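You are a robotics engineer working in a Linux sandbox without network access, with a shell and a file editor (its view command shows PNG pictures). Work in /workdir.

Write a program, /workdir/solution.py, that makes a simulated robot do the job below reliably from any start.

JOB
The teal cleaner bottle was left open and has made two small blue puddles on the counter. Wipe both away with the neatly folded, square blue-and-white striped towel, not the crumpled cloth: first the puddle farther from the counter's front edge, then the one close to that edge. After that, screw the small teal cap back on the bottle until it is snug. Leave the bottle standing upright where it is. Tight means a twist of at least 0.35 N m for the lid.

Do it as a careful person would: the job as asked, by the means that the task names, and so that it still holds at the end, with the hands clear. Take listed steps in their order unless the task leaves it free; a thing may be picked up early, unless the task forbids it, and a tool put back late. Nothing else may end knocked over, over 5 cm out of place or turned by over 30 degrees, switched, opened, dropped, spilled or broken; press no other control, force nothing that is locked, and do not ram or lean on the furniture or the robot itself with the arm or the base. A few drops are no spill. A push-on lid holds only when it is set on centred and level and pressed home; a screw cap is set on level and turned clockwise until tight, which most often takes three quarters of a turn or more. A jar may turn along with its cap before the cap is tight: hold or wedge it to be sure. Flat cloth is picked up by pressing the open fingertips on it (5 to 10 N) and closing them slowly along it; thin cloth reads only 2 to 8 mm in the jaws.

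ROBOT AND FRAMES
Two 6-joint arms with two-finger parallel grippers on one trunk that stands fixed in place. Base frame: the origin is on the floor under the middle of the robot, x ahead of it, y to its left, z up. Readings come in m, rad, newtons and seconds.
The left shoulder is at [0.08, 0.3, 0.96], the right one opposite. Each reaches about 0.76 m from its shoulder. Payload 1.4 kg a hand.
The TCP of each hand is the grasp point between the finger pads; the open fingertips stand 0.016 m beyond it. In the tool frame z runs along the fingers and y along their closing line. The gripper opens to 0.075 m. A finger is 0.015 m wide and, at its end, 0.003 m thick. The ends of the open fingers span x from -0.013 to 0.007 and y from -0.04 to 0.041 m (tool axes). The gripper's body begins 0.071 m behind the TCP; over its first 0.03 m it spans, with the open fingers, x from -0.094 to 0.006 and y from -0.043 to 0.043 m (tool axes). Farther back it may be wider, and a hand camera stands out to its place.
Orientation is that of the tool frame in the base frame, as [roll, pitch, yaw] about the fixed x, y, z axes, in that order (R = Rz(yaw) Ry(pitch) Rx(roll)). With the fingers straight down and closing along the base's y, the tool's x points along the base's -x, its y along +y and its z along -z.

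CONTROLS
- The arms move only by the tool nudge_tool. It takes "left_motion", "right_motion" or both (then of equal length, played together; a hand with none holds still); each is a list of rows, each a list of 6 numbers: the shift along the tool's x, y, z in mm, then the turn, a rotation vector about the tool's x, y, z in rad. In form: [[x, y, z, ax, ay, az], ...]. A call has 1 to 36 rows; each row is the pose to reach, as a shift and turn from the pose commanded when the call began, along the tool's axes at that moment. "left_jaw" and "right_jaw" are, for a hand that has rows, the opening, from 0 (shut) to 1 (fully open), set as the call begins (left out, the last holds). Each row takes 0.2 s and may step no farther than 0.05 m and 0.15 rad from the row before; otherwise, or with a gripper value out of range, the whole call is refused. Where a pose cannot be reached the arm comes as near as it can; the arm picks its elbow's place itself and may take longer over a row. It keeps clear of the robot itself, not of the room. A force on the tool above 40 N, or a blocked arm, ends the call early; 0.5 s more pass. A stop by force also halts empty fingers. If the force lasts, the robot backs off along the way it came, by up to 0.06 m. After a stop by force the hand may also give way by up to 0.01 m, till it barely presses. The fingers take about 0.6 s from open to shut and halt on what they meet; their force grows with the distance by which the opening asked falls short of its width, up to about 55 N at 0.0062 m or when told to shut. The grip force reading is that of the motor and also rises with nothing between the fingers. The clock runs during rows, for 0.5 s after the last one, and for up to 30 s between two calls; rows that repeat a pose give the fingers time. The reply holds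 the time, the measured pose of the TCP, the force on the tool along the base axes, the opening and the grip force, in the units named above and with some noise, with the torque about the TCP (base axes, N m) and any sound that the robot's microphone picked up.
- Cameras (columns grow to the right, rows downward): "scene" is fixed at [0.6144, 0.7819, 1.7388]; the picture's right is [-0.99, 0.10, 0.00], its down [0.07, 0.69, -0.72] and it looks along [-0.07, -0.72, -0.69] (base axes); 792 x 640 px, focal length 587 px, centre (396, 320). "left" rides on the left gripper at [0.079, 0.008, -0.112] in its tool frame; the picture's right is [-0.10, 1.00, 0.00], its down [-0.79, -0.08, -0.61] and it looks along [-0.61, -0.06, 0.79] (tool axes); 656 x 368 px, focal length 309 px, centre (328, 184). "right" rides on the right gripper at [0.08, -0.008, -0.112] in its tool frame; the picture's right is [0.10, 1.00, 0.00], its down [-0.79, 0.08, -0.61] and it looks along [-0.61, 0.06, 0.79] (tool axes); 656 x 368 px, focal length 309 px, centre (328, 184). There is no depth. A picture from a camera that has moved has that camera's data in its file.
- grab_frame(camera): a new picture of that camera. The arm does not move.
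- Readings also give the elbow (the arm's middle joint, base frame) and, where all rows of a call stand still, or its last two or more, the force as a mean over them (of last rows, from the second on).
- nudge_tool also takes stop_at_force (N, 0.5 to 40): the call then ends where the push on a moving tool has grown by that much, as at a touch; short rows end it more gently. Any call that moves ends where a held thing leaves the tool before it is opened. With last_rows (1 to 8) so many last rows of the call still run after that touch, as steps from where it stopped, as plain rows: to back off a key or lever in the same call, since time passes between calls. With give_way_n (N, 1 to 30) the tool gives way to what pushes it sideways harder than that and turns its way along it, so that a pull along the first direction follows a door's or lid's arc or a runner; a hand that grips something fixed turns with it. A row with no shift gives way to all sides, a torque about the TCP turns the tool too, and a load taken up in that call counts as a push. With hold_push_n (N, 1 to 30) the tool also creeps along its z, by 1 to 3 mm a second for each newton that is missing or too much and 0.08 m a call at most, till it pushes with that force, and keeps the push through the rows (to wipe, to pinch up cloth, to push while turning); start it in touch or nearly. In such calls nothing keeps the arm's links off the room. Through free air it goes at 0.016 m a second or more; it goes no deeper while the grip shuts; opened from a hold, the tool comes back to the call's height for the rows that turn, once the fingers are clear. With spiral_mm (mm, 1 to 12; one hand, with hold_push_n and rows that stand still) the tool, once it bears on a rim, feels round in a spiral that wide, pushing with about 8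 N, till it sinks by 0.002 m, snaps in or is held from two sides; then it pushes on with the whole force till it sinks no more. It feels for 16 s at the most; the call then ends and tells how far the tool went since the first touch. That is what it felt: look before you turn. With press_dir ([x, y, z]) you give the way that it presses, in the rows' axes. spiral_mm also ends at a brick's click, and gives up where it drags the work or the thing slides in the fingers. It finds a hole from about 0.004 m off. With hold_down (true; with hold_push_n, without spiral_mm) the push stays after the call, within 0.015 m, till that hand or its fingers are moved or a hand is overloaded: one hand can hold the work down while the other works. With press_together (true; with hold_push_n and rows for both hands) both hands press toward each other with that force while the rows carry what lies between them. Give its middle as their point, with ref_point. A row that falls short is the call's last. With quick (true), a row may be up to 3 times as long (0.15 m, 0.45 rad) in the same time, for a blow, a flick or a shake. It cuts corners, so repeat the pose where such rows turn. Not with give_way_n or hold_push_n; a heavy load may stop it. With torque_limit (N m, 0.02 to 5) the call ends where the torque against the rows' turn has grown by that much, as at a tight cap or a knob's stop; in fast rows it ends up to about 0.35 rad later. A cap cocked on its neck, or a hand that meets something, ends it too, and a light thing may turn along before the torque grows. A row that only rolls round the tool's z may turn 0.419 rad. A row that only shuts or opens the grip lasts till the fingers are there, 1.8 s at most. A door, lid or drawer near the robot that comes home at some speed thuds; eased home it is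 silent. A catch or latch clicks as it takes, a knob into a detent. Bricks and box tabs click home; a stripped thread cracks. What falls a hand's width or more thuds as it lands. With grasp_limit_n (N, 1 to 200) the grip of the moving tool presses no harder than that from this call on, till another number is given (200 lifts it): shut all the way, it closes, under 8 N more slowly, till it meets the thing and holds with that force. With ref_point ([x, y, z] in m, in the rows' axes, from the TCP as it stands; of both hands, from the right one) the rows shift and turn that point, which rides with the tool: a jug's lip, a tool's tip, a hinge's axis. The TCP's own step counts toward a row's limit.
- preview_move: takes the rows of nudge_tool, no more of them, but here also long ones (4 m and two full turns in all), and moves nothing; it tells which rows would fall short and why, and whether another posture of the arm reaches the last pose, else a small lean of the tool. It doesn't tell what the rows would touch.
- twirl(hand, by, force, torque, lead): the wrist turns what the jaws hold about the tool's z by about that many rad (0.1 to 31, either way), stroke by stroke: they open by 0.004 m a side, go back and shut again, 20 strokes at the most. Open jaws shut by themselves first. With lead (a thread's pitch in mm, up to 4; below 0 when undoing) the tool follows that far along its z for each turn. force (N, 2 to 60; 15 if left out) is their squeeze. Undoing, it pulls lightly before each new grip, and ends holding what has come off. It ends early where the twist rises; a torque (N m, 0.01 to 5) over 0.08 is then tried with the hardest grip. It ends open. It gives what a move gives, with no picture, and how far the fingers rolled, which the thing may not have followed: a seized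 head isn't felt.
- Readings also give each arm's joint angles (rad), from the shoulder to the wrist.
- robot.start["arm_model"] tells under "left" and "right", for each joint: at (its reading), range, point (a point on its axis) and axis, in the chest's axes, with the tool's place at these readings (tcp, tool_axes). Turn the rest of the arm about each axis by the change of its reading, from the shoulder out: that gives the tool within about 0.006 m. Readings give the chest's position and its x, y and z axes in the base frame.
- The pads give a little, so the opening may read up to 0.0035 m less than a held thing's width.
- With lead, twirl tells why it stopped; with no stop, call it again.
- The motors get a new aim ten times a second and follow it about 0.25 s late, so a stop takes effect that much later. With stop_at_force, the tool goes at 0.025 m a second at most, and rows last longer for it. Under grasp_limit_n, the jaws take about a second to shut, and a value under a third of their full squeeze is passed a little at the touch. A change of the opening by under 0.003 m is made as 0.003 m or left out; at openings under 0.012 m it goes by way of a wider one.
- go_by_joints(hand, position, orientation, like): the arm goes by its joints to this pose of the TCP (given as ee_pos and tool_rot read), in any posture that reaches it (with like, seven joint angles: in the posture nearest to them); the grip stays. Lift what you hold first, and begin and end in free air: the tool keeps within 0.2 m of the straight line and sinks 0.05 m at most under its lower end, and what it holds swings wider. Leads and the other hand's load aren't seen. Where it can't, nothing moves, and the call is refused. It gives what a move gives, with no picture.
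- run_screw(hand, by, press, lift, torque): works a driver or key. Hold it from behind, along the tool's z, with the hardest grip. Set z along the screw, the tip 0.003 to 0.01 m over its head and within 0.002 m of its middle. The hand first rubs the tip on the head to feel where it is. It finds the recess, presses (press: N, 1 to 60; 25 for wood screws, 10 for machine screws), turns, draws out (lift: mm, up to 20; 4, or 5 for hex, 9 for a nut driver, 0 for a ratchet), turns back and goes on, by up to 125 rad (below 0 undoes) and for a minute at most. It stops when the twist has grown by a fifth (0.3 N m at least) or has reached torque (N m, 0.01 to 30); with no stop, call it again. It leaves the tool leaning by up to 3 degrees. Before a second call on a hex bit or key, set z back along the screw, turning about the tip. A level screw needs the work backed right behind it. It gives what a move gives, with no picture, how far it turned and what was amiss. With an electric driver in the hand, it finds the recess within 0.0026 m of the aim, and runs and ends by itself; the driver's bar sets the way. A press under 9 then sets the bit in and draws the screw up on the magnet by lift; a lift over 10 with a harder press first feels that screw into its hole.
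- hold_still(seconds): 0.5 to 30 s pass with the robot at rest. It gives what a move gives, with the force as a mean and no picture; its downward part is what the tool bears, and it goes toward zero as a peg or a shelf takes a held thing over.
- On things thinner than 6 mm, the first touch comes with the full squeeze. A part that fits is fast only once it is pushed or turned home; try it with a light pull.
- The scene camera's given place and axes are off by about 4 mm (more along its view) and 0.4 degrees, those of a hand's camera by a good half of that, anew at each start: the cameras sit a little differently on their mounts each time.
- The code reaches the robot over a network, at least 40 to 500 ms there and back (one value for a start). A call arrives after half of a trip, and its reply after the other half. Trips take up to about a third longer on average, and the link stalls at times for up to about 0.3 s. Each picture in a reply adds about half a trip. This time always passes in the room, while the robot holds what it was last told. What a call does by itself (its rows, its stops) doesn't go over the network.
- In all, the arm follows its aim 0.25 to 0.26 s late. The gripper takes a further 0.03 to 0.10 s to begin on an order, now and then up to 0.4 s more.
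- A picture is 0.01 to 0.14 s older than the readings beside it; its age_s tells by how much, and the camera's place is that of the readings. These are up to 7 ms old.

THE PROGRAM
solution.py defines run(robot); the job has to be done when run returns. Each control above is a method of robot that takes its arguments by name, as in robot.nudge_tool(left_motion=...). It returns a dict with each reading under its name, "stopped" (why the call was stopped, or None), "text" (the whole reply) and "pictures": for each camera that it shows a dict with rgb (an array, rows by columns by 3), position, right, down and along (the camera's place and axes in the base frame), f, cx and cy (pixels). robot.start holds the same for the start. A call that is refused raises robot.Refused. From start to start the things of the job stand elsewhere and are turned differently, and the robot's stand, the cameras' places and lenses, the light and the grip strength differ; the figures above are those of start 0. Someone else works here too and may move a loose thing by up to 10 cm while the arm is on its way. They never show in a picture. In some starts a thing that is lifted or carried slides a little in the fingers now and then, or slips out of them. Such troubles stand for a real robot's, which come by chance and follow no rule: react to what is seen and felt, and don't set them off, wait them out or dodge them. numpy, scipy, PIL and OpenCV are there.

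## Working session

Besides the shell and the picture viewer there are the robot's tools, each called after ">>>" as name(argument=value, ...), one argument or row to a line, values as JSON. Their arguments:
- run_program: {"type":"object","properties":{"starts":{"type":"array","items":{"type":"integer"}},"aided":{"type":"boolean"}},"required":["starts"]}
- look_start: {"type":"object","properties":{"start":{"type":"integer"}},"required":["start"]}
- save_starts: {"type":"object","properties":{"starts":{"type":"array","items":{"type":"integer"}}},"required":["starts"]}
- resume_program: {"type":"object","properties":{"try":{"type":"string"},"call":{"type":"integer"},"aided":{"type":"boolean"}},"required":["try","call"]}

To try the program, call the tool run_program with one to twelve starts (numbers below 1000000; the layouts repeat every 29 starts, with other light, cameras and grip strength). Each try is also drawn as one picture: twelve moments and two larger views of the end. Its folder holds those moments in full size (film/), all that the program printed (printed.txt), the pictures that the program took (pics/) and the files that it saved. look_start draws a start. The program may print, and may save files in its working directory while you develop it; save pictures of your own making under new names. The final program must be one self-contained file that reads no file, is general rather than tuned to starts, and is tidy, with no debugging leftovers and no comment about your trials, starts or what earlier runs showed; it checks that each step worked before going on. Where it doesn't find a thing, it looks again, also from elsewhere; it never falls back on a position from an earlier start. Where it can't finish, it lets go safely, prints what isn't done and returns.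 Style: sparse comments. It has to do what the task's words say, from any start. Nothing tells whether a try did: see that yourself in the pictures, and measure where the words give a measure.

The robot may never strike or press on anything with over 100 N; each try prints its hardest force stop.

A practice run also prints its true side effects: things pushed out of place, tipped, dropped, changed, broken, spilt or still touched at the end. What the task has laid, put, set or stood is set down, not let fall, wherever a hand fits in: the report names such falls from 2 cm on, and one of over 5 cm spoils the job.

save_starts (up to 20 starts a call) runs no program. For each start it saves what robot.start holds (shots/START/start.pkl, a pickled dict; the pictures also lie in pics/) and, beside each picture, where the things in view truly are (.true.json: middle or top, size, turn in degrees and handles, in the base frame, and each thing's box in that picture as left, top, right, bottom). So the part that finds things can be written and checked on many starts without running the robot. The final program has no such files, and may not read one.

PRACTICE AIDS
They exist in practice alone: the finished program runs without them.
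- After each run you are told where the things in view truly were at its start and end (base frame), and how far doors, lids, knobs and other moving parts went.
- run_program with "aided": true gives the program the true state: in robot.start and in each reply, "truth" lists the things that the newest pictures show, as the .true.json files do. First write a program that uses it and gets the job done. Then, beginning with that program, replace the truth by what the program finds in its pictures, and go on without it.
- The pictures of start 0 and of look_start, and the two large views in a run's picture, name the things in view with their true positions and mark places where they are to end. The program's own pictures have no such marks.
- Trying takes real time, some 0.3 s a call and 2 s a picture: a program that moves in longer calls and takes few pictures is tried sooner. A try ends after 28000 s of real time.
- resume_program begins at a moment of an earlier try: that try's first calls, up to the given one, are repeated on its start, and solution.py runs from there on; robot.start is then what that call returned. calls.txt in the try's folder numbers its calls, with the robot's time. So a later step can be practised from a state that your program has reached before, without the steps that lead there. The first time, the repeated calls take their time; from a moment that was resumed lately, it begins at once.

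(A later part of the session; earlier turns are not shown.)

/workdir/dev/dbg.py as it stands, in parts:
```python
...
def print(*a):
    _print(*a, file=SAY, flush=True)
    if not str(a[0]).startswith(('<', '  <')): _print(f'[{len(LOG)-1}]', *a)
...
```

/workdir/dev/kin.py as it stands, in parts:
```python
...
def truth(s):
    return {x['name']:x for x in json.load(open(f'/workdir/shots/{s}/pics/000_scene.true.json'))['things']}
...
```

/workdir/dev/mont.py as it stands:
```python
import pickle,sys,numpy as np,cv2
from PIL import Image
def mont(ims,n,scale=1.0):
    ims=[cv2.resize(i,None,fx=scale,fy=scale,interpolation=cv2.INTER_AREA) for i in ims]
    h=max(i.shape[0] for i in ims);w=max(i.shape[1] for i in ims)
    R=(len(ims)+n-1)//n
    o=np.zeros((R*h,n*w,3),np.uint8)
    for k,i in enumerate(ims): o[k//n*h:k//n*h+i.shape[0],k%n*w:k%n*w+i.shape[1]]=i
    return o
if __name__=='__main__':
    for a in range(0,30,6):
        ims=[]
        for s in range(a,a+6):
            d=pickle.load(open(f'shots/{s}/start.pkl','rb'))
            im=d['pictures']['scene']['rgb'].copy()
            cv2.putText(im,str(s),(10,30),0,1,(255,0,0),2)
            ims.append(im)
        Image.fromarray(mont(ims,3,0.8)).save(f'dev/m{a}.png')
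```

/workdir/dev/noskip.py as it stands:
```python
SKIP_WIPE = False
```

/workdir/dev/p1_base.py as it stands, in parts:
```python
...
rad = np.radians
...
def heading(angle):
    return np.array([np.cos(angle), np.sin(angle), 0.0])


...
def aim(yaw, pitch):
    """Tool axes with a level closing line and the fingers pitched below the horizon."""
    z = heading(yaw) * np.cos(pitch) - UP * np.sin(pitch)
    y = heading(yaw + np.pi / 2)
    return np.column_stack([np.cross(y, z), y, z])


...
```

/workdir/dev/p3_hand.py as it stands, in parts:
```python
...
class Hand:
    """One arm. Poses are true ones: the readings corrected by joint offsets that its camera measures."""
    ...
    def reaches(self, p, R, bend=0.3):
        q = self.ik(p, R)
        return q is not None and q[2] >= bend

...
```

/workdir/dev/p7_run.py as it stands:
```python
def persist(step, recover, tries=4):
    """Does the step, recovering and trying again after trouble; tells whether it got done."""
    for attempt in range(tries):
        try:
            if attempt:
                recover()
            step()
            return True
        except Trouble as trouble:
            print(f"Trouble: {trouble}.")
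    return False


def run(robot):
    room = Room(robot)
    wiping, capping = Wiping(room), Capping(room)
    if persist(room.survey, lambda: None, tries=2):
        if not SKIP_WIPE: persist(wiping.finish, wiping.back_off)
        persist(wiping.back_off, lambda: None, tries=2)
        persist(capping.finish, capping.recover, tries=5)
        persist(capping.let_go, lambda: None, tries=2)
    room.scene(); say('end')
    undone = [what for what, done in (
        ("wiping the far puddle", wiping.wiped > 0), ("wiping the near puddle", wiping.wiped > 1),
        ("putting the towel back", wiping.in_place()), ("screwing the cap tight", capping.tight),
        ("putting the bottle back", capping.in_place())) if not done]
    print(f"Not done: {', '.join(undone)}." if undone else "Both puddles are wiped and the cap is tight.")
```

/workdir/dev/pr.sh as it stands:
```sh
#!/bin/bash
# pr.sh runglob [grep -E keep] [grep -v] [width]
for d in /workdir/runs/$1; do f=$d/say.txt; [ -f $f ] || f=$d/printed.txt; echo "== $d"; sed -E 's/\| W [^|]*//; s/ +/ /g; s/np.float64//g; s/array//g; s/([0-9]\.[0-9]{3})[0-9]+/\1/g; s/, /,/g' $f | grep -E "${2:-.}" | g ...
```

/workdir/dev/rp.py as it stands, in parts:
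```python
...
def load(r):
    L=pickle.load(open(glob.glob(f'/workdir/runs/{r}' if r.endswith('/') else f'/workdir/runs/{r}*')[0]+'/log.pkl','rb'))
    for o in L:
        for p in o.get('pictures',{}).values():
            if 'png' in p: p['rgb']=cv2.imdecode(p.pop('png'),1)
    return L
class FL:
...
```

>>> run_program(
  starts=[0,2,4,21,10,11],
  aided=true,
)

```text
start 0: the program ran to its end; ended at 263 s after 163 calls; force stops 0; side effects: folded tea towel was laid on the spill, not wiped over it; picture: runs/019_start0/film.png
truly, at the start (base frame, m): folded tea towel middle [0.68, 0.35, 0.922], turned -90.0 degrees; cleaner bottle middle [0.537, -0.099, 1.038], turned 0.0 degrees; lid middle [0.55, -0.03, 0.926], turned -90.0 degrees; utensil drawer middle [0.688, 0.278, 0.727], slid to 0.0 (shut 0.0, open 0.42); towel drawer middle [0.687, -0.39, 0.725], slid to 0.0 (shut 0.0, open 0.42); dish cloth middle [0.702, 0.582, 0.927], its own corners [[0.622, 0.619, 0.915], [0.635, 0.56, 0.916], [0.769, 0.48, 0.915], [0.778, 0.689, 0.915]], 53% lying open; mug middle [0.805, -0.33, 0.961], turned -120.0 degrees
truly, at the end (base frame, m): folded tea towel middle [0.68, 0.35, 0.922], turned -90.0 degrees; cleaner bottle middle [0.541, -0.115, 1.038], turned -2.0 degrees; lid middle [0.541, -0.115, 1.154], turned 83.0 degrees
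truly, parts that move: utensil drawer slides from 0 (shut) to 420 (open) mm: 0 at the start, 0 to 0 on the way, 0 at the end; towel drawer slides from 0 (shut) to 420 (open) mm: 0 at the start, 0 to 0 on the way, 0 at the end
[163] Not done: wiping the far puddle, wiping the near puddle.

start 2: the program ran to its end; ended at 250 s after 175 calls; force stops 0; side effects: folded tea towel was laid on the spill, not wiped over it; picture: runs/019_start2/film.png
truly, at the start (base frame, m): folded tea towel middle [0.68, 0.3, 0.922], turned -90.0 degrees; cleaner bottle middle [0.543, -0.16, 1.038], turned -169.0 degrees; lid middle [0.55, -0.08, 0.926], turned -90.0 degrees; utensil drawer middle [0.688, 0.228, 0.727], slid to 0.0 (shut 0.0, open 0.42); towel drawer middle [0.687, -0.44, 0.725], slid to 0.0 (shut 0.0, open 0.42); dish cloth middle [0.702, 0.532, 0.927], its own corners [[0.622, 0.569, 0.915], [0.635, 0.51, 0.916], [0.769, 0.43, 0.915], [0.778, 0.639, 0.915]], 53% lying open; mug middle [0.805, -0.38, 0.961], turned -120.0 degrees
truly, at the end (base frame, m): folded tea towel middle [0.68, 0.3, 0.922], turned -90.0 degrees; cleaner bottle middle [0.534, -0.16, 1.038], turned -169.0 degrees; lid middle [0.534, -0.16, 1.154], turned 73.0 degrees
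truly, parts that move: utensil drawer slides from 0 (shut) to 420 (open) mm: 0 at the start, 0 to 0 on the way, 0 at the end; towel drawer slides from 0 (shut) to 420 (open) mm: 0 at the start, 0 to 0 on the way, 0 at the end
[175] Not done: wiping the far puddle, wiping the near puddle.

start 4: the program ran to its end; ended at 376 s after 223 calls; force stops 0; side effects: folded tea towel was laid on the spill, not wiped over it; picture: runs/019_start4/film.png
truly, at the start (base frame, m): folded tea towel middle [0.53, 0.25, 0.922], turned -90.0 degrees; cleaner bottle middle [0.617, -0.27, 1.038], turned 69.0 degrees; dish cloth middle [0.552, 0.482, 0.927], its own corners [[0.472, 0.519, 0.915], [0.485, 0.46, 0.916], [0.619, 0.38, 0.915], [0.628, 0.589, 0.915]], 53% lying open; lid middle [0.4, -0.13, 0.926], turned -90.0 degrees; utensil drawer middle [0.538, 0.178, 0.727], slid to 0.0 (shut 0.0, open 0.42); towel drawer middle [0.537, -0.49, 0.725], slid to 0.0 (shut 0.0, open 0.42); mug middle [0.655, -0.43, 0.961], turned -120.0 degrees
truly, at the end (base frame, m): folded tea towel middle [0.53, 0.25, 0.922], turned -90.0 degrees; cleaner bottle middle [0.605, -0.259, 1.038], turned 67.0 degrees; dish cloth middle [0.552, 0.482, 0.927], its own corners [[0.472, 0.519, 0.915], [0.485, 0.46, 0.916], [0.619, 0.38, 0.915], [0.628, 0.589, 0.915]], 53% lying open; lid middle [0.605, -0.259, 1.154], turned 45.0 degrees; utensil drawer middle [0.538, 0.178, 0.727], slid to 0.0 (shut 0.0, open 0.42); mug middle [0.655, -0.43, 0.961], turned -120.0 degrees
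truly, parts that move: utensil drawer slides from 0 (shut) to 420 (open) mm: 0 at the start, 0 to 0 on the way, 0 at the end; towel drawer slides from 0 (shut) to 420 (open) mm: 0 at the start, 0 to 0 on the way, 0 at the end; front box flap turns from 0 (shut) to 190 (open) degrees: 1.9 at the start, 1.9 to 1.9 on the way, 1.9 at the end
[223] Not done: wiping the far puddle, wiping the near puddle.

start 21: the program ran to its end; ended at 348 s after 258 calls; force stops 0; side effects: folded tea towel was laid on the spill, not wiped over it; picture: runs/019_start21/film.png
truly, at the start (base frame, m): folded tea towel middle [0.68, 0.3, 0.922], turned -90.0 degrees; cleaner bottle middle [0.624, -0.337, 1.038], turned 128.0 degrees; lid middle [0.55, -0.08, 0.926], turned -90.0 degrees; utensil drawer middle [0.688, 0.228, 0.727], slid to 0.0 (shut 0.0, open 0.42); towel drawer middle [0.687, -0.44, 0.725], slid to 0.0 (shut 0.0, open 0.42); dish cloth middle [0.702, 0.532, 0.927], its own corners [[0.622, 0.569, 0.915], [0.635, 0.51, 0.916], [0.769, 0.43, 0.915], [0.778, 0.639, 0.915]], 53% lying open; mug middle [0.805, -0.38, 0.961], turned -120.0 degrees
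truly, at the end (base frame, m): folded tea towel middle [0.68, 0.3, 0.922], turned -90.0 degrees; cleaner bottle middle [0.614, -0.332, 1.038], turned 128.0 degrees; lid middle [0.614, -0.332, 1.154], turned 40.0 degrees
truly, parts that move: utensil drawer slides from 0 (shut) to 420 (open) mm: 0 at the start, 0 to 0 on the way, 0 at the end; towel drawer slides from 0 (shut) to 420 (open) mm: 0 at the start, 0 to 0 on the way, 0 at the end
[92] Trouble: the bottle slipped while it was moved.
[258] Not done: wiping the far puddle, wiping the near puddle.

start 10: the program ran to its end; ended at 359 s after 227 calls; force stops 0; side effects: folded tea towel was laid on the spill, not wiped over it; picture: runs/019_start10/film.png
truly, at the start (base frame, m): folded tea towel middle [0.68, 0.35, 0.922], turned -90.0 degrees; cleaner bottle middle [0.631, -0.084, 1.038], turned -66.0 degrees; lid middle [0.55, -0.03, 0.926], turned -90.0 degrees; utensil drawer middle [0.688, 0.278, 0.727], slid to 0.0 (shut 0.0, open 0.42); towel drawer middle [0.687, -0.39, 0.725], slid to 0.0 (shut 0.0, open 0.42); dish cloth middle [0.702, 0.582, 0.927], its own corners [[0.622, 0.619, 0.915], [0.635, 0.56, 0.916], [0.769, 0.48, 0.915], [0.778, 0.689, 0.915]], 53% lying open
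truly, at the end (base frame, m): folded tea towel middle [0.68, 0.35, 0.922], turned -90.0 degrees; cleaner bottle middle [0.629, -0.089, 1.038], turned -64.0 degrees
truly, parts that move: utensil drawer slides from 0 (shut) to 420 (open) mm: 0 at the start, 0 to 0 on the way, 0 at the end; towel drawer slides from 0 (shut) to 420 (open) mm: 0 at the start, 0 to 0 on the way, 0 at the end
[227] Not done: wiping the far puddle, wiping the near puddle.

start 11: the program ran to its end; ended at 310 s after 226 calls; force stops 0; side effects: folded tea towel was laid on the spill, not wiped over it; picture: runs/019_start11/film.png
truly, at the start (base frame, m): folded tea towel middle [0.68, 0.25, 0.922], turned -90.0 degrees; cleaner bottle middle [0.551, -0.368, 1.038], turned -114.0 degrees; lid middle [0.55, -0.13, 0.926], turned -90.0 degrees; utensil drawer middle [0.688, 0.178, 0.727], slid to 0.0 (shut 0.0, open 0.42); dish cloth middle [0.702, 0.482, 0.927], its own corners [[0.622, 0.519, 0.915], [0.635, 0.46, 0.916], [0.769, 0.38, 0.915], [0.778, 0.589, 0.915]], 53% lying open
truly, at the end (base frame, m): folded tea towel middle [0.68, 0.25, 0.922], turned -90.0 degrees; cleaner bottle middle [0.543, -0.37, 1.038], turned -120.0 degrees; lid middle [0.543, -0.37, 1.154], turned 39.0 degrees
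truly, parts that move: utensil drawer slides from 0 (shut) to 420 (open) mm: 0 at the start, 0 to 0 on the way, 0 at the end; towel drawer slides from 0 (shut) to 420 (open) mm: 0 at the start, 0 to 0 on the way, 0 at the end
[226] Not done: wiping the far puddle, wiping the near puddle.
```

```bash
cd /workdir/dev; ./pr.sh '019_start*' 'grasp|gripped|hook|seated|engaged|lifted|left grip|Trouble|STOP|TEXT|back' 'XXX' 150 | awk '/hook/{h=h" "$3$4$5$6$7; next} {if(h!=""){print "hook",h; h=""} print}' | cut -c1-330; for d in ../runs/019*; do grep twist $d/say.txt | tail -1 | sed 's/| W [^|]*//'; done
```

```text
== /workdir/runs/019_start0
<13> grasp right [-18. 11.] 0.053 | B [0.537,-0.099,1.038] 0.0 0 C [0.55,-0.03,0.926] -90.0 0
<21> gripped 0.038 | B [0.537,-0.099,1.038] 0.0 0 C [0.549,-0.033,0.926] -91.0 0
hook  [4.225-0.05134.970]-6 [3.0162.02532.096]-5 [3.3850.12129.276]-5 [4.1030.19726.474]-4 [4.1230.14026.539]0 [3.343-0.06626.610]1 [2.699-0.85726.275] [0.9370.47323.177] [0.2310.36921.904]1 [-2.678-0.12416.587]-3|
<42> seated [ 0.492 -0.763 0.578] | B [0.536,-0.101,1.038] 0.0 1 C [0.537,-0.101,1.157] -7.0 1
<45> engaged [62.76 39.604] [-1.054 -2.792 1.007] | B [0.539,-0.105,1.038] -20.0 0 C [0.539,-0.105,1.156] -69.0 0
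<48> engaged [25.173 48.700] [-1.731 -1.072 0.438 ] | B [0.538,-0.105,1.038] -23.0 1 C [0.539,-0.103,1.156] -94.0 1
<57> engaged [37.349 77.584] [1.213 1.007 1.505] | B [0.54,-0.107,1.038] -33.0 0 C [0.54,-0.107,1.156] -130.0 0
<72> left grip 0.057 [ 2.748 -1.911 5.354] | B [0.54,-0.108,1.038] -33.0 0 C [0.54,-0.108,1.156] -130.0 0
<146> back [-3.825 8.081 0. ] 32.859 | B [0.541,-0.11,1.038] -34.0 0 C [0.542,-0.11,1.154] 52.0 0
<155> back [-2.028 12.756 0. ] 1.746 | B [0.541,-0.115,1.038] -2.0 0 C [0.541,-0.115,1.154] 83.0 0
== /workdir/runs/019_start10
<13> grasp right [ 0. 11.] 0.066 | B [0.631,-0.084,1.038] -66.0 0 C [0.55,-0.03,0.926] -90.0 0
<22> gripped 0.038 | B [0.631,-0.084,1.038] -66.0 0 C [0.55,-0.031,0.926] -90.0 0
hook  [3.8510.12336.254]0 [7.309-1.01327.522]-5 [3.7320.32427.053]-2 [3.3700.34326.916]-1 [1.617-0.46727.089]1 [0.0460.57026.699]2 [-1.3420.00116.550]-6|
<46> seated [-0.259 -0.12 -0.959] | B [0.631,-0.084,1.038] -65.0 0 C [0.631,-0.084,1.157] -53.0 0
<49> engaged [47.892 16.124] [-1.692 -5.407 -0.473] | B [0.631,-0.09,1.038] -100.0 0 C [0.631,-0.09,1.156] -101.0 0
<59> engaged [64. 49.861] [-1.431 1.323 -3.708] | B [0.629,-0.089,1.038] -130.0 0 C [0.63,-0.089,1.156] -164.0 0
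<69> engaged [72. 72.434] [-1.303 -4.162 0.571 ] | B [0.628,-0.092,1.038] -178.0 0 C [0.628,-0.093,1.156] 124.0 0
<78> engaged [60.789 93.491] [-0.734 -2.852 -0.093] | B [0.626,-0.097,1.038] 142.0 1 C [0.626,-0.096,1.156] 63.0 1
<97> left grip 0.059 [ 2.154 -3.355 4.829] | B [0.625,-0.098,1.038] 142.0 0 C [0.624,-0.098,1.156] 63.0 0
<173> back [ 5.611 13.655 0. ] 154.256 | B [0.624,-0.1,1.038] 141.0 0 C [0.624,-0.1,1.154] -112.0 0
<203> back [ 5.938 33.468 0. ] 5.279 | B [0.624,-0.118,1.038] -69.0 0 C [0.624,-0.118,1.154] 38.0 0
<211> lifted 4.5 9.195 0.995 | B [0.624,-0.116,1.045] -68.0 0 C [0.624,-0.116,1.161] 39.0 0
<219> back [1.314 1.097 0. ] -5.675 | B [0.629,-0.089,1.038] -64.0 0 C [0.63,-0.089,1.154] 44.0 0
== /workdir/runs/019_start11
<13> grasp right [ 0. 11.] 0.066 | B [0.551,-0.368,1.038] -114.0 0 C [0.55,-0.13,0.926] -90.0 0
<22> gripped 0.038 | B [0.551,-0.368,1.038] -114.0 0 C [0.55,-0.132,0.926] -90.0 0
hook  [4.292-0.22236.549]-6 [3.2541.04933.956]-5 [4.0800.19630.859] [4.1260.02526.256]-6 [3.329-0.72625.653]-3 [4.0140.05125.562]-1 [2.093-0.00025.879] [1.1840.10425.890]2 [-0.2030.88625.766]4| [-2.7320.17023.936]3| [-3.3020.86016.524]-3|
<45> seated [ 0.705 -0.366 0.097] | B [0.549,-0.368,1.038] -114.0 0 C [0.55,-0.368,1.157] -50.0 0
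<48> engaged [87.404 69.385] [-0.896 -0.593 0.265] | B [0.549,-0.364,1.039] -131.0 1 C [0.552,-0.363,1.156] -136.0 1
<63> engaged [ 88. 119.570] [-1.033 2.409 -1.211] | B [0.547,-0.362,1.038] -170.0 0 C [0.547,-0.361,1.155] 137.0 0
<79> lifted 5.100 7.003 0.995 | B [0.55,-0.365,1.044] -169.0 1 C [0.55,-0.366,1.161] 137.0 1
<112> left grip 0.058 [ 1.102 -1.809 5.936 ] | B [0.541,-0.238,1.038] 136.0 0 C [0.541,-0.238,1.155] 82.0 0
<177> back [ 8.371 -127.659 0. ] 106.429 | B [0.542,-0.238,1.038] 135.0 0 C [0.542,-0.238,1.154] -67.0 0
<191> lifted 5.100 6.006 1.002 | B [0.543,-0.239,1.043] 135.0 0 C [0.543,-0.239,1.159] -66.0 0
<218> back [3.784 2.246 0. ] 3.920 | B [0.543,-0.37,1.038] -119.0 0 C [0.543,-0.37,1.154] 40.0 0
== /workdir/runs/019_start2
<13> grasp right [-6. 11.] 0.053 | B [0.543,-0.16,1.038] -169.0 0 C [0.55,-0.08,0.926] -90.0 0
<22> gripped 0.037 | B [0.543,-0.16,1.038] -169.0 0 C [0.55,-0.077,0.926] -89.0 0
hook  [4.238-0.84236.311] [3.3870.68133.404]-5 [3.7920.01429.989]-5 [4.253-0.17826.975]-4 [4.061-0.11426.174] [4.1651.09925.020]1 [3.2930.60224.722]2 [1.900-0.25424.359]3 [0.835-0.14716.819]-3
<42> seated [ 1.333 -0.033 0.342] | B [0.543,-0.16,1.038] -169.0 1 C [0.545,-0.16,1.157] -22.0 1
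<45> engaged [80.016 44.336] [-2.855 -5.579 -0.022] | B [0.536,-0.166,1.038] 154.0 1 C [0.536,-0.165,1.156] -102.0 1
<58> engaged [44.851 59.752] [ 0.808 -1.384 5.768] | B [0.535,-0.167,1.038] 150.0 1 C [0.534,-0.166,1.156] -147.0 1
<61> engaged [38.714 85.709] [-2.031 -4.992 4.382 ] | B [0.53,-0.169,1.039] 137.0 1 C [0.531,-0.166,1.156] 175.0 2
<77> left grip 0.059 [ 4.333 -2.492 4.509] | B [0.528,-0.172,1.038] 137.0 0 C [0.528,-0.173,1.155] 174.0 0
<136> back [15.271 15.936 0. ] 57.739 | B [0.526,-0.176,1.038] 134.0 1 C [0.525,-0.175,1.154] 17.0 1
<151> lifted 4.5 8.174 0.999 | B [0.528,-0.174,1.045] 134.0 0 C [0.528,-0.174,1.16] 17.0 0
<167> back [ 4.387 -0.406 0. ] 5.302 | B [0.535,-0.159,1.038] -169.0 1 C [0.536,-0.158,1.154] 74.0 1
== /workdir/runs/019_start21
<13> grasp right [ 0. 11.] 0.066 | B [0.624,-0.337,1.038] 128.0 0 C [0.55,-0.08,0.926] -90.0 0
<23> gripped 0.038 | B [0.624,-0.337,1.038] 128.0 0 C [0.55,-0.08,0.926] -90.0 0
hook  [4.6570.25133.459]-7 [4.3981.30028.619]-8 [3.622-0.36527.181]-6 [3.8430.70926.742]-3 [2.6100.7625.826]-2 [3.0560.54925.826]1 [2.063-0.07625.811]3 [1.042-0.17826.074]4 [-0.595-0.57821.387]1| [-2.8530.69614.077]-5
<44> seated [1.182 0.996 0.045] | B [0.624,-0.337,1.038] 127.0 0 C [0.624,-0.337,1.157] -58.0 0
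<47> engaged [83.820 33.743] [0.575 1.084 0.650] | B [0.624,-0.335,1.038] 83.0 0 C [0.624,-0.335,1.156] -141.0 0
<59> engaged [88. 69.930] [-0.700 -1.458 -0.592] | B [0.625,-0.334,1.038] 29.0 0 C [0.625,-0.335,1.156] 131.0 0
<68> engaged [88. 97.415] [-0.872 -1.623 3.356 ] | B [0.627,-0.334,1.038] -33.0 0 C [0.627,-0.335,1.156] 43.0 0
<85> lifted 4.5 6.421 1.008 | B [0.624,-0.334,1.042] -33.0 1 C [0.626,-0.334,1.159] 42.0 1
 <92> STOP stopped in row 1 (right hand): the held thing left the tool; the commanded pose is now the measured one
Trouble: the bottle slipped while it was moved.
<115> lifted 4.5 6.738 0.999 | B [0.585,-0.298,1.043] -41.0 0 C [0.585,-0.298,1.16] 35.0 0
<140> left grip 0.059 [ 3.226 -1.291 7.173] | B [0.541,-0.247,1.038] -47.0 0 C [0.541,-0.247,1.155] 29.0 0
<203> back [ 82.424 -87.713 0. ] 178.355 | B [0.541,-0.249,1.038] -48.0 0 C [0.541,-0.249,1.154] -137.0 0
<217> lifted 4.5 6.016 1.000 | B [0.542,-0.248,1.043] -48.0 0 C [0.542,-0.247,1.158] -137.0 0
<250> back [ 9.293 -3.631 0. ] 1.481 | B [0.614,-0.332,1.038] 128.0 0 C [0.614,-0.332,1.154] 40.0 0
== /workdir/runs/019_start4
<16> grasp right [ 0. 11.] 0.066 | B [0.617,-0.27,1.038] 69.0 0 C [0.4,-0.13,0.926] -90.0 0
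<24> gripped 0.038 | B [0.617,-0.27,1.038] 69.0 0 C [0.4,-0.125,0.926] -90.0 0
hook  [3.397-0.26534.911]-3 [4.498-1.19726.428]-8 [4.7260.38025.179]-6 [4.0070.38424.916]-5 [2.127-0.27324.783]-3 [0.4080.43124.445]-2 [-1.6710.25722.184]-3| [-2.1010.07619.33]-4 [-3.0890.02916.765]-5|
<47> seated [ 0.149 -0.606 -0.992] | B [0.616,-0.27,1.038] 68.0 0 C [0.617,-0.27,1.157] -47.0 0
<50> engaged [83.668 58.587] [-1.142 -0.518 -1.223] | B [0.609,-0.265,1.038] 42.0 1 C [0.61,-0.265,1.156] -130.0 1
<60> engaged [ 88. 130.900] [-0.984 1.351 -3.471] | B [0.602,-0.26,1.039] 26.0 1 C [0.604,-0.258,1.156] 144.0 1
<75> lifted 3.900 6.096 1.001 | B [0.599,-0.261,1.043] 26.0 1 C [0.6,-0.262,1.16] 144.0 1
<107> left grip 0.058 [ 3.825 -1.537 5.993] | B [0.563,-0.224,1.038] -43.0 0 C [0.563,-0.224,1.155] 75.0 0
<172> back [ 54.251 -39.607 0. ] 118.431 | B [0.56,-0.229,1.039] -49.0 1 C [0.558,-0.227,1.154] -72.0 1
<186> lifted 3.900 7.208 1.010 | B [0.563,-0.23,1.044] -49.0 1 C [0.565,-0.228,1.16] -72.0 1
<215> back [ 3.563 -5.303 0. ] -1.143 | B [0.606,-0.26,1.038] 68.0 0 C [0.606,-0.26,1.154] 45.0 0
<141>   twist 57 [0.78 0.5 ] 2.6 | B [0.541, -0.11, 1.038] -34.0 0 C [0.54, -0.11, 1.154] 51.0 0
<166>   twist 33 [0.76 0.57] 2.9 | B [0.624, -0.1, 1.038] 141.0 0 C [0.624, -0.1, 1.154] -112.0 0
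<170>   twist 9 [0.73 0.46] 2.0 | B [0.542, -0.238, 1.038] 135.0 0 C [0.542, -0.237, 1.154] -67.0 0
<131>   twist 22 [0.79 0.53] 1.4 | B [0.526, -0.175, 1.039] 135.0 1 C [0.525, -0.174, 1.154] 17.0 1
<198>   twist -4 [0.76 0.54] 1.2 | B [0.541, -0.248, 1.038] -48.0 0 C [0.54, -0.248, 1.154] -137.0 0
<167>   twist 13 [0.71 0.49] 1.1 | B [0.56, -0.229, 1.039] -49.0 1 C [0.558, -0.227, 1.154] -72.0 1
```

```bash
cd /workdir/dev; ./mk.sh p4_things.py p5_job.py p6_cap.py p7_run.py noskip.py dbg.py
```

```text
(no output)
```

>>> run_program(
  starts=[3,6,7,8,9,14,15,16,17,18,19,22],
  aided=true,
)

```text
start 3: the program ran to its end; ended at 274 s after 197 calls; force stops 0; side effects: none; picture: runs/020_start3/film.png
truly, at the start (base frame, m): folded tea towel middle [0.53, 0.25, 0.922], turned -90.0 degrees; cleaner bottle middle [0.532, -0.206, 1.038], turned -30.0 degrees; dish cloth middle [0.552, 0.482, 0.927], its own corners [[0.472, 0.519, 0.915], [0.485, 0.46, 0.916], [0.619, 0.38, 0.915], [0.628, 0.589, 0.915]], 53% lying open; lid middle [0.4, -0.13, 0.926], turned -90.0 degrees; utensil drawer middle [0.538, 0.178, 0.727], slid to 0.0 (shut 0.0, open 0.42); towel drawer middle [0.537, -0.49, 0.725], slid to 0.0 (shut 0.0, open 0.42)
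truly, at the end (base frame, m): folded tea towel middle [0.521, 0.234, 0.922], turned -95.0 degrees; cleaner bottle middle [0.524, -0.203, 1.038], turned -27.0 degrees; lid middle [0.524, -0.203, 1.154], turned 64.0 degrees; dish cloth middle [0.552, 0.482, 0.927], its own corners [[0.472, 0.519, 0.915], [0.485, 0.46, 0.916], [0.619, 0.38, 0.915], [0.628, 0.589, 0.915]], 53% lying open; utensil drawer middle [0.538, 0.178, 0.727], slid to 0.0 (shut 0.0, open 0.42); mug middle [0.655, -0.43, 0.961], turned -120.0 degrees
truly, parts that move: utensil drawer slides from 0 (shut) to 420 (open) mm: 0 at the start, 0 to 0 on the way, 0 at the end; towel drawer slides from 0 (shut) to 420 (open) mm: 0 at the start, 0 to 0 on the way, 0 at the end
[197] Both puddles are wiped and the cap is tight.

start 6: the program ran to its end; ended at 193 s after 98 calls; force stops 0; side effects: none; picture: runs/020_start6/film.png
truly, at the start (base frame, m): folded tea towel middle [0.68, 0.3, 0.922], turned -90.0 degrees; cleaner bottle middle [0.694, -0.213, 1.038], turned 54.0 degrees; lid middle [0.55, -0.08, 0.926], turned -90.0 degrees; utensil drawer middle [0.688, 0.228, 0.727], slid to 0.0 (shut 0.0, open 0.42); towel drawer middle [0.687, -0.44, 0.725], slid to 0.0 (shut 0.0, open 0.42); dish cloth middle [0.702, 0.532, 0.927], its own corners [[0.622, 0.569, 0.915], [0.635, 0.51, 0.916], [0.769, 0.43, 0.915], [0.778, 0.639, 0.915]], 53% lying open; mug middle [0.805, -0.38, 0.961], turned -120.0 degrees
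truly, at the end (base frame, m): folded tea towel middle [0.693, 0.299, 0.922], turned -96.0 degrees; cleaner bottle middle [0.694, -0.213, 1.038], turned 54.0 degrees; lid middle [0.553, -0.083, 0.926], turned -91.0 degrees
truly, parts that move: utensil drawer slides from 0 (shut) to 420 (open) mm: 0 at the start, 0 to 0 on the way, 0 at the end; towel drawer slides from 0 (shut) to 420 (open) mm: 0 at the start, 0 to 0 on the way, 0 at the end
[64] Trouble: the bottle's top is out of reach.
[70] Trouble: the bottle's top is out of reach.
[76] Trouble: the bottle's top is out of reach.
[82] Trouble: the bottle's top is out of reach.
[88] Trouble: the bottle's top is out of reach.
[98] Not done: screwing the cap tight.

start 7: the program ran to its end; ended at 353 s after 239 calls; force stops 0; side effects: none; picture: runs/020_start7/film.png
truly, at the start (base frame, m): folded tea towel middle [0.68, 0.3, 0.922], turned -90.0 degrees; cleaner bottle middle [0.557, -0.335, 1.038], turned -9.0 degrees; lid middle [0.55, -0.08, 0.926], turned -90.0 degrees; utensil drawer middle [0.688, 0.228, 0.727], slid to 0.0 (shut 0.0, open 0.42); dish cloth middle [0.702, 0.532, 0.927], its own corners [[0.622, 0.569, 0.915], [0.635, 0.51, 0.916], [0.769, 0.43, 0.915], [0.778, 0.639, 0.915]], 53% lying open; towel drawer middle [0.687, -0.44, 0.725], slid to 0.0 (shut 0.0, open 0.42)
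truly, at the end (base frame, m): folded tea towel middle [0.691, 0.297, 0.922], turned -88.0 degrees; cleaner bottle middle [0.55, -0.321, 1.038], turned -8.0 degrees; lid middle [0.55, -0.321, 1.154], turned 45.0 degrees
truly, parts that move: utensil drawer slides from 0 (shut) to 420 (open) mm: 0 at the start, 0 to 0 on the way, 0 at the end; towel drawer slides from 0 (shut) to 420 (open) mm: 0 at the start, 0 to 0 on the way, 0 at the end
[239] Both puddles are wiped and the cap is tight.

start 8: the program ran to its end; ended at 318 s after 234 calls; force stops 0; side effects: none; picture: runs/020_start8/film.png
truly, at the start (base frame, m): folded tea towel middle [0.53, 0.25, 0.922], turned -90.0 degrees; cleaner bottle middle [0.558, -0.273, 1.038], turned -18.0 degrees; dish cloth middle [0.552, 0.482, 0.927], its own corners [[0.472, 0.519, 0.915], [0.485, 0.46, 0.916], [0.619, 0.38, 0.915], [0.628, 0.589, 0.915]], 53% lying open; lid middle [0.4, -0.13, 0.926], turned -90.0 degrees; utensil drawer middle [0.538, 0.178, 0.727], slid to 0.0 (shut 0.0, open 0.42); towel drawer middle [0.537, -0.49, 0.725], slid to 0.0 (shut 0.0, open 0.42); mug middle [0.655, -0.43, 0.961], turned -120.0 degrees
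truly, at the end (base frame, m): folded tea towel middle [0.525, 0.223, 0.922], turned -93.0 degrees; cleaner bottle middle [0.547, -0.264, 1.038], turned -13.0 degrees; lid middle [0.547, -0.264, 1.154], turned 54.0 degrees; dish cloth middle [0.552, 0.482, 0.927], its own corners [[0.472, 0.519, 0.915], [0.485, 0.46, 0.916], [0.619, 0.38, 0.915], [0.628, 0.589, 0.915]], 53% lying open; utensil drawer middle [0.538, 0.178, 0.727], slid to 0.0 (shut 0.0, open 0.42); mug middle [0.655, -0.43, 0.961], turned -120.0 degrees
truly, parts that move: utensil drawer slides from 0 (shut) to 420 (open) mm: 0 at the start, 0 to 0 on the way, 0 at the end; towel drawer slides from 0 (shut) to 420 (open) mm: 0 at the start, 0 to 0 on the way, 0 at the end; front box flap turns from 0 (shut) to 190 (open) degrees: 1.9 at the start, 1.9 to 1.9 on the way, 1.9 at the end
[234] Both puddles are wiped and the cap is tight.

start 9: the program ran to its end; ended at 185 s after 96 calls; force stops 0; side effects: none; picture: runs/020_start9/film.png
truly, at the start (base frame, m): folded tea towel middle [0.68, 0.35, 0.922], turned -90.0 degrees; cleaner bottle middle [0.673, -0.148, 1.038], turned 121.0 degrees; lid middle [0.55, -0.03, 0.926], turned -90.0 degrees; utensil drawer middle [0.688, 0.278, 0.727], slid to 0.0 (shut 0.0, open 0.42); towel drawer middle [0.687, -0.39, 0.725], slid to 0.0 (shut 0.0, open 0.42); dish cloth middle [0.702, 0.582, 0.927], its own corners [[0.622, 0.619, 0.915], [0.635, 0.56, 0.916], [0.769, 0.48, 0.915], [0.778, 0.689, 0.915]], 53% lying open
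truly, at the end (base frame, m): folded tea towel middle [0.677, 0.354, 0.922], turned -90.0 degrees; cleaner bottle middle [0.673, -0.148, 1.038], turned 121.0 degrees; lid middle [0.551, -0.031, 0.926], turned -90.0 degrees
truly, parts that move: utensil drawer slides from 0 (shut) to 420 (open) mm: 0 at the start, 0 to 0 on the way, 0 at the end; towel drawer slides from 0 (shut) to 420 (open) mm: 0 at the start, 0 to 0 on the way, 0 at the end
[62] Trouble: the bottle's top is out of reach.
[68] Trouble: the bottle's top is out of reach.
[74] Trouble: the bottle's top is out of reach.
[80] Trouble: the bottle's top is out of reach.
[86] Trouble: the bottle's top is out of reach.
[96] Not done: screwing the cap tight.

start 14: the program ran to its end; ended at 388 s after 246 calls; force stops 0; side effects: none; picture: runs/020_start14/film.png
truly, at the start (base frame, m): folded tea towel middle [0.68, 0.3, 0.922], turned -90.0 degrees; cleaner bottle middle [0.533, -0.304, 1.038], turned -158.0 degrees; lid middle [0.55, -0.08, 0.926], turned -90.0 degrees; utensil drawer middle [0.688, 0.228, 0.727], slid to 0.0 (shut 0.0, open 0.42); dish cloth middle [0.702, 0.532, 0.927], its own corners [[0.622, 0.569, 0.915], [0.635, 0.51, 0.916], [0.769, 0.43, 0.915], [0.778, 0.639, 0.915]], 53% lying open; towel drawer middle [0.687, -0.44, 0.725], slid to 0.0 (shut 0.0, open 0.42)
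truly, at the end (base frame, m): folded tea towel middle [0.679, 0.302, 0.922], turned -88.0 degrees; cleaner bottle middle [0.53, -0.3, 1.038], turned -162.0 degrees; lid middle [0.53, -0.3, 1.154], turned 43.0 degrees
truly, parts that move: utensil drawer slides from 0 (shut) to 420 (open) mm: 0 at the start, 0 to 0 on the way, 0 at the end; towel drawer slides from 0 (shut) to 420 (open) mm: 0 at the start, 0 to 0 on the way, 0 at the end
[246] Both puddles are wiped and the cap is tight.

start 15: the program ran to its end; ended at 311 s after 201 calls; force stops 0; side effects: none; picture: runs/020_start15/film.png
truly, at the start (base frame, m): folded tea towel middle [0.68, 0.3, 0.922], turned -90.0 degrees; cleaner bottle middle [0.541, -0.172, 1.038], turned -138.0 degrees; lid middle [0.55, -0.08, 0.926], turned -90.0 degrees; utensil drawer middle [0.688, 0.228, 0.727], slid to 0.0 (shut 0.0, open 0.42); towel drawer middle [0.687, -0.44, 0.725], slid to 0.0 (shut 0.0, open 0.42); dish cloth middle [0.702, 0.532, 0.927], its own corners [[0.622, 0.569, 0.915], [0.635, 0.51, 0.916], [0.769, 0.43, 0.915], [0.778, 0.639, 0.915]], 53% lying open; mug middle [0.805, -0.38, 0.961], turned -120.0 degrees
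truly, at the end (base frame, m): folded tea towel middle [0.686, 0.302, 0.922], turned -83.0 degrees; cleaner bottle middle [0.529, -0.179, 1.038], turned -142.0 degrees; lid middle [0.529, -0.179, 1.154], turned 60.0 degrees
truly, parts that move: utensil drawer slides from 0 (shut) to 420 (open) mm: 0 at the start, 0 to 0 on the way, 0 at the end; towel drawer slides from 0 (shut) to 420 (open) mm: 0 at the start, 0 to 0 on the way, 0 at the end
[201] Both puddles are wiped and the cap is tight.

start 16: the program ran to its end; ended at 362 s after 223 calls; force stops 0; side effects: none; picture: runs/020_start16/film.png
truly, at the start (base frame, m): folded tea towel middle [0.53, 0.25, 0.922], turned -90.0 degrees; cleaner bottle middle [0.527, -0.268, 1.038], turned 54.0 degrees; dish cloth middle [0.552, 0.482, 0.927], its own corners [[0.472, 0.519, 0.915], [0.485, 0.46, 0.916], [0.619, 0.38, 0.915], [0.628, 0.589, 0.915]], 53% lying open; lid middle [0.4, -0.13, 0.926], turned -90.0 degrees; utensil drawer middle [0.538, 0.178, 0.727], slid to 0.0 (shut 0.0, open 0.42); towel drawer middle [0.537, -0.49, 0.725], slid to 0.0 (shut 0.0, open 0.42); mug middle [0.655, -0.43, 0.961], turned -120.0 degrees
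truly, at the end (base frame, m): folded tea towel middle [0.529, 0.233, 0.922], turned -97.0 degrees; cleaner bottle middle [0.52, -0.258, 1.038], turned 52.0 degrees; lid middle [0.52, -0.258, 1.153], turned 45.0 degrees; dish cloth middle [0.552, 0.482, 0.927], its own corners [[0.472, 0.519, 0.915], [0.485, 0.46, 0.916], [0.619, 0.38, 0.915], [0.628, 0.589, 0.915]], 53% lying open; utensil drawer middle [0.538, 0.178, 0.727], slid to 0.0 (shut 0.0, open 0.42); mug middle [0.655, -0.43, 0.961], turned -120.0 degrees
truly, parts that move: utensil drawer slides from 0 (shut) to 420 (open) mm: 0 at the start, 0 to 0 on the way, 0 at the end; towel drawer slides from 0 (shut) to 420 (open) mm: 0 at the start, 0 to 0 on the way, 0 at the end
[223] Both puddles are wiped and the cap is tight.

start 17: the program ran to its end; ended at 487 s after 315 calls; force stops 0; side effects: folded tea towel was laid on the spill, not wiped over it; picture: runs/020_start17/film.png
truly, at the start (base frame, m): folded tea towel middle [0.68, 0.25, 0.922], turned -90.0 degrees; cleaner bottle middle [0.679, -0.218, 1.038], turned -143.0 degrees; lid middle [0.55, -0.13, 0.926], turned -90.0 degrees; utensil drawer middle [0.688, 0.178, 0.727], slid to 0.0 (shut 0.0, open 0.42); dish cloth middle [0.702, 0.482, 0.927], its own corners [[0.622, 0.519, 0.915], [0.635, 0.46, 0.916], [0.769, 0.38, 0.915], [0.778, 0.589, 0.915]], 53% lying open; towel drawer middle [0.687, -0.49, 0.725], slid to 0.0 (shut 0.0, open 0.42); mug middle [0.805, -0.43, 0.961], turned -120.0 degrees
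truly, at the end (base frame, m): folded tea towel middle [0.68, 0.25, 0.922], turned -90.0 degrees; cleaner bottle middle [0.675, -0.214, 1.038], turned -138.0 degrees
truly, parts that move: utensil drawer slides from 0 (shut) to 420 (open) mm: 0 at the start, 0 to 0 on the way, 0 at the end; towel drawer slides from 0 (shut) to 420 (open) mm: 0 at the start, 0 to 0 on the way, 0 at the end
[30] Trouble: a puddle still shows.
[53] Trouble: a puddle still shows.
[76] Trouble: a puddle still shows.
[99] Trouble: a puddle still shows.
[315] Not done: wiping the far puddle, wiping the near puddle.

start 18: the program ran to its end; ended at 448 s after 279 calls; force stops 0; side effects: none; picture: runs/020_start18/film.png
truly, at the start (base frame, m): folded tea towel middle [0.68, 0.3, 0.922], turned -90.0 degrees; cleaner bottle middle [0.606, -0.223, 1.038], turned -103.0 degrees; lid middle [0.55, -0.08, 0.926], turned -90.0 degrees; utensil drawer middle [0.688, 0.228, 0.727], slid to 0.0 (shut 0.0, open 0.42); towel drawer middle [0.687, -0.44, 0.725], slid to 0.0 (shut 0.0, open 0.42); dish cloth middle [0.702, 0.532, 0.927], its own corners [[0.622, 0.569, 0.915], [0.635, 0.51, 0.916], [0.769, 0.43, 0.915], [0.778, 0.639, 0.915]], 53% lying open
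truly, at the end (base frame, m): folded tea towel middle [0.684, 0.292, 0.922], turned -96.0 degrees; cleaner bottle middle [0.596, -0.212, 1.038], turned -103.0 degrees; lid middle [0.596, -0.212, 1.154], turned 49.0 degrees
truly, parts that move: utensil drawer slides from 0 (shut) to 420 (open) mm: 0 at the start, 0 to 0 on the way, 0 at the end; towel drawer slides from 0 (shut) to 420 (open) mm: 0 at the start, 0 to 0 on the way, 0 at the end
[279] Both puddles are wiped and the cap is tight.

start 19: the program ran to its end; ended at 437 s after 239 calls; force stops 0; side effects: none; picture: runs/020_start19/film.png
truly, at the start (base frame, m): folded tea towel middle [0.68, 0.3, 0.922], turned -90.0 degrees; cleaner bottle middle [0.55, -0.199, 1.038], turned -82.0 degrees; lid middle [0.55, -0.08, 0.926], turned -90.0 degrees; utensil drawer middle [0.688, 0.228, 0.727], slid to 0.0 (shut 0.0, open 0.42); towel drawer middle [0.687, -0.44, 0.725], slid to 0.0 (shut 0.0, open 0.42); dish cloth middle [0.702, 0.532, 0.927], its own corners [[0.622, 0.569, 0.915], [0.635, 0.51, 0.916], [0.769, 0.43, 0.915], [0.778, 0.639, 0.915]], 53% lying open; mug middle [0.805, -0.38, 0.961], turned -120.0 degrees
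truly, at the end (base frame, m): folded tea towel middle [0.686, 0.302, 0.922], turned -89.0 degrees; cleaner bottle middle [0.531, -0.192, 1.038], turned -86.0 degrees; lid middle [0.531, -0.192, 1.154], turned 63.0 degrees
truly, parts that move: utensil drawer slides from 0 (shut) to 420 (open) mm: 0 at the start, 0 to 0 on the way, 0 at the end; towel drawer slides from 0 (shut) to 420 (open) mm: 0 at the start, 0 to 0 on the way, 0 at the end
[193] Trouble: the bottle slipped while it was moved.
[239] Both puddles are wiped and the cap is tight.

start 22: the program ran to its end; ended at 351 s after 266 calls; force stops 0; side effects: none; picture: runs/020_start22/film.png
truly, at the start (base frame, m): folded tea towel middle [0.68, 0.25, 0.922], turned -90.0 degrees; cleaner bottle middle [0.638, -0.28, 1.038], turned -82.0 degrees; lid middle [0.55, -0.13, 0.926], turned -90.0 degrees; utensil drawer middle [0.688, 0.178, 0.727], slid to 0.0 (shut 0.0, open 0.42); dish cloth middle [0.702, 0.482, 0.927], its own corners [[0.622, 0.519, 0.915], [0.635, 0.46, 0.916], [0.769, 0.38, 0.915], [0.778, 0.589, 0.915]], 53% lying open; towel drawer middle [0.687, -0.49, 0.725], slid to 0.0 (shut 0.0, open 0.42); mug middle [0.805, -0.43, 0.961], turned -120.0 degrees
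truly, at the end (base frame, m): folded tea towel middle [0.695, 0.242, 0.922], turned -89.0 degrees; cleaner bottle middle [0.636, -0.28, 1.038], turned -85.0 degrees; lid middle [0.636, -0.28, 1.154], turned 39.0 degrees
truly, parts that move: utensil drawer slides from 0 (shut) to 420 (open) mm: 0 at the start, 0 to 0 on the way, 0 at the end; towel drawer slides from 0 (shut) to 420 (open) mm: 0 at the start, 0 to 0 on the way, 0 at the end
[266] Both puddles are wiped and the cap is tight.
```

```bash
cd /workdir/dev; sed -E 's/\| B.*//; s/np.float64//g; s/array//g; s/([0-9]\.[0-9]{3})[0-9]+/\1/g' ../runs/020_start17/say.txt | head -14;  ./pr.sh '020_start[69]' 'sight' | head -4; cat > t13.py <<'E'
from rp import *
L=load('020_start6');h=Hand(FL(L[0]),'right')
for z in (1.157,1.175,1.19):
 for pitch in (4,11,18):
  row=[]
  for dy in (0,15,30,44):
    best=[]
    for bend in (0.3,0.5):
      d=0.5
      while h.reaches(np.r_[h.shoulder,z]+d*heading(0.2),aim(0.2+rad(dy),rad(pitch)),bend): d+=0.005
      best.append(round(d-0.005,3))
    row.append(best)
  print(z,pitch,row)
from kin import truth
print(sorted([(round(float(np.hypot(truth(s)['cleaner bottle']['centre'][0]-0.08,truth(s)['cleaner bottle']['centre'][1]+0.3)),3),s) for s in range(29)])[-9:])
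print(h.low,h.high)
E
python3 t13.py
```

```text
<7> puddles [([0.655, 0.080]), ([0.526, 0.180])] | W [0.68, 0.25] -90.0 
<10> towel (([0.694, 0.256]), (0.052)) [ 0.124 -0.092 -0.092 -3.625 -1.051 -1.163] | W [0.68, 0.25] -90.0 
<10> hold 0.03 49 | W [0.68, 0.25] -90.0 
<12> at hover (([0.712, 0.502]), (-0.366)) | W [0.68, 0.25] -90.0 
<14> towel (([0.7  , 0.258]), (0.052)) [ 0.146 -0.096 -0.096 -3.784 -1.112  -1.148] | W [0.68, 0.25] -90.0 
<14> wet 14.72 | W [0.68, 0.25] -90.0 
<14> hold 0.04 48 | W [0.68, 0.25] -90.0 
<16> at hover (([0.712, 0.502]), (-0.366)) | W [0.68, 0.25] -90.0 
<18> towel (([0.702, 0.256]), (0.052)) [ 0.160 -0.100 -0.100 -3.935 -1.148 -1.142] | W [0.68, 0.25] -90.0 
<18> wet 13.120 | W [0.68, 0.25] -90.0 
<18> hold 0.04 48 | W [0.68, 0.25] -90.0 
<20> at hover (([0.712, 0.502]), (-0.366)) | W [0.68, 0.25] -90.0 
<22> towel (([0.704, 0.256]), (0.052)) [ 0.154 -0.104 -0.104 -4.088 -1.125 -1.141] | W [0.68, 0.25] -90.0 
<22> wet 12.159 | W [0.68, 0.25] -90.0 
== /workdir/runs/020_start6
<64> sight [ 0.713 -0.213 1.151] held [-5.006 0.78 -2.001] [-0.1 0.3 0.3] [ 0.7 -0.1] 0.99 [-116.167 -7.670 22.875] | B [0.694,-0.213,1.038] 54.0 0 C [0.583,-0.221,1.171]
<70> sight [ 0.714 -0.211 1.150] held [-5.139 0.564 -2.005] [-0.1 0.2 0.3] [ 0.8 -0.2] 0.96 [-125.425 -11.107 28.729] | B [0.694,-0.213,1.038] 54.0 0 C [0.575,-0.224,1.17
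<76> sight [ 0.714 -0.211 1.150] held [-4.956 0.399 -1.951] [-0.1 0.2 0.3] [ 0.9 -0.2] 0.99 [-125.361 -13.022 30.077] | B [0.694,-0.213,1.038] 54.0 0 C [0.575,-0.226,1.17
1.157 4 [[0.7, 0.695], [0.695, 0.69], [0.675, 0.67], [0.64, 0.635]]
1.157 11 [[0.675, 0.67], [0.665, 0.66], [0.645, 0.64], [0.61, 0.605]]
1.157 18 [[0.645, 0.635], [0.635, 0.63], [0.61, 0.605], [0.575, 0.57]]
1.175 4 [[0.69, 0.685], [0.685, 0.68], [0.66, 0.655], [0.63, 0.625]]
1.175 11 [[0.66, 0.655], [0.655, 0.65], [0.63, 0.625], [0.595, 0.59]]
1.175 18 [[0.63, 0.625], [0.62, 0.615], [0.595, 0.59], [0.56, 0.55]]
1.19 4 [[0.68, 0.675], [0.675, 0.67], [0.65, 0.645], [0.62, 0.615]]
1.19 11 [[0.65, 0.645], [0.645, 0.64], [0.62, 0.615], [0.585, 0.58]]
1.19 18 [[0.615, 0.61], [0.605, 0.6], [0.585, 0.575], [0.545, 0.535]]
[(0.569, 1), (0.57, 27), (0.574, 26), (0.584, 13), (0.592, 10), (0.605, 17), (0.612, 9), (0.615, 28), (0.62, 6)]
[-2.5431 -1.4959  0.3    -1.4959  0.0749 -2.0195] [2.9794 2.0195 3.0143 1.4959 3.0667 2.0195]
```

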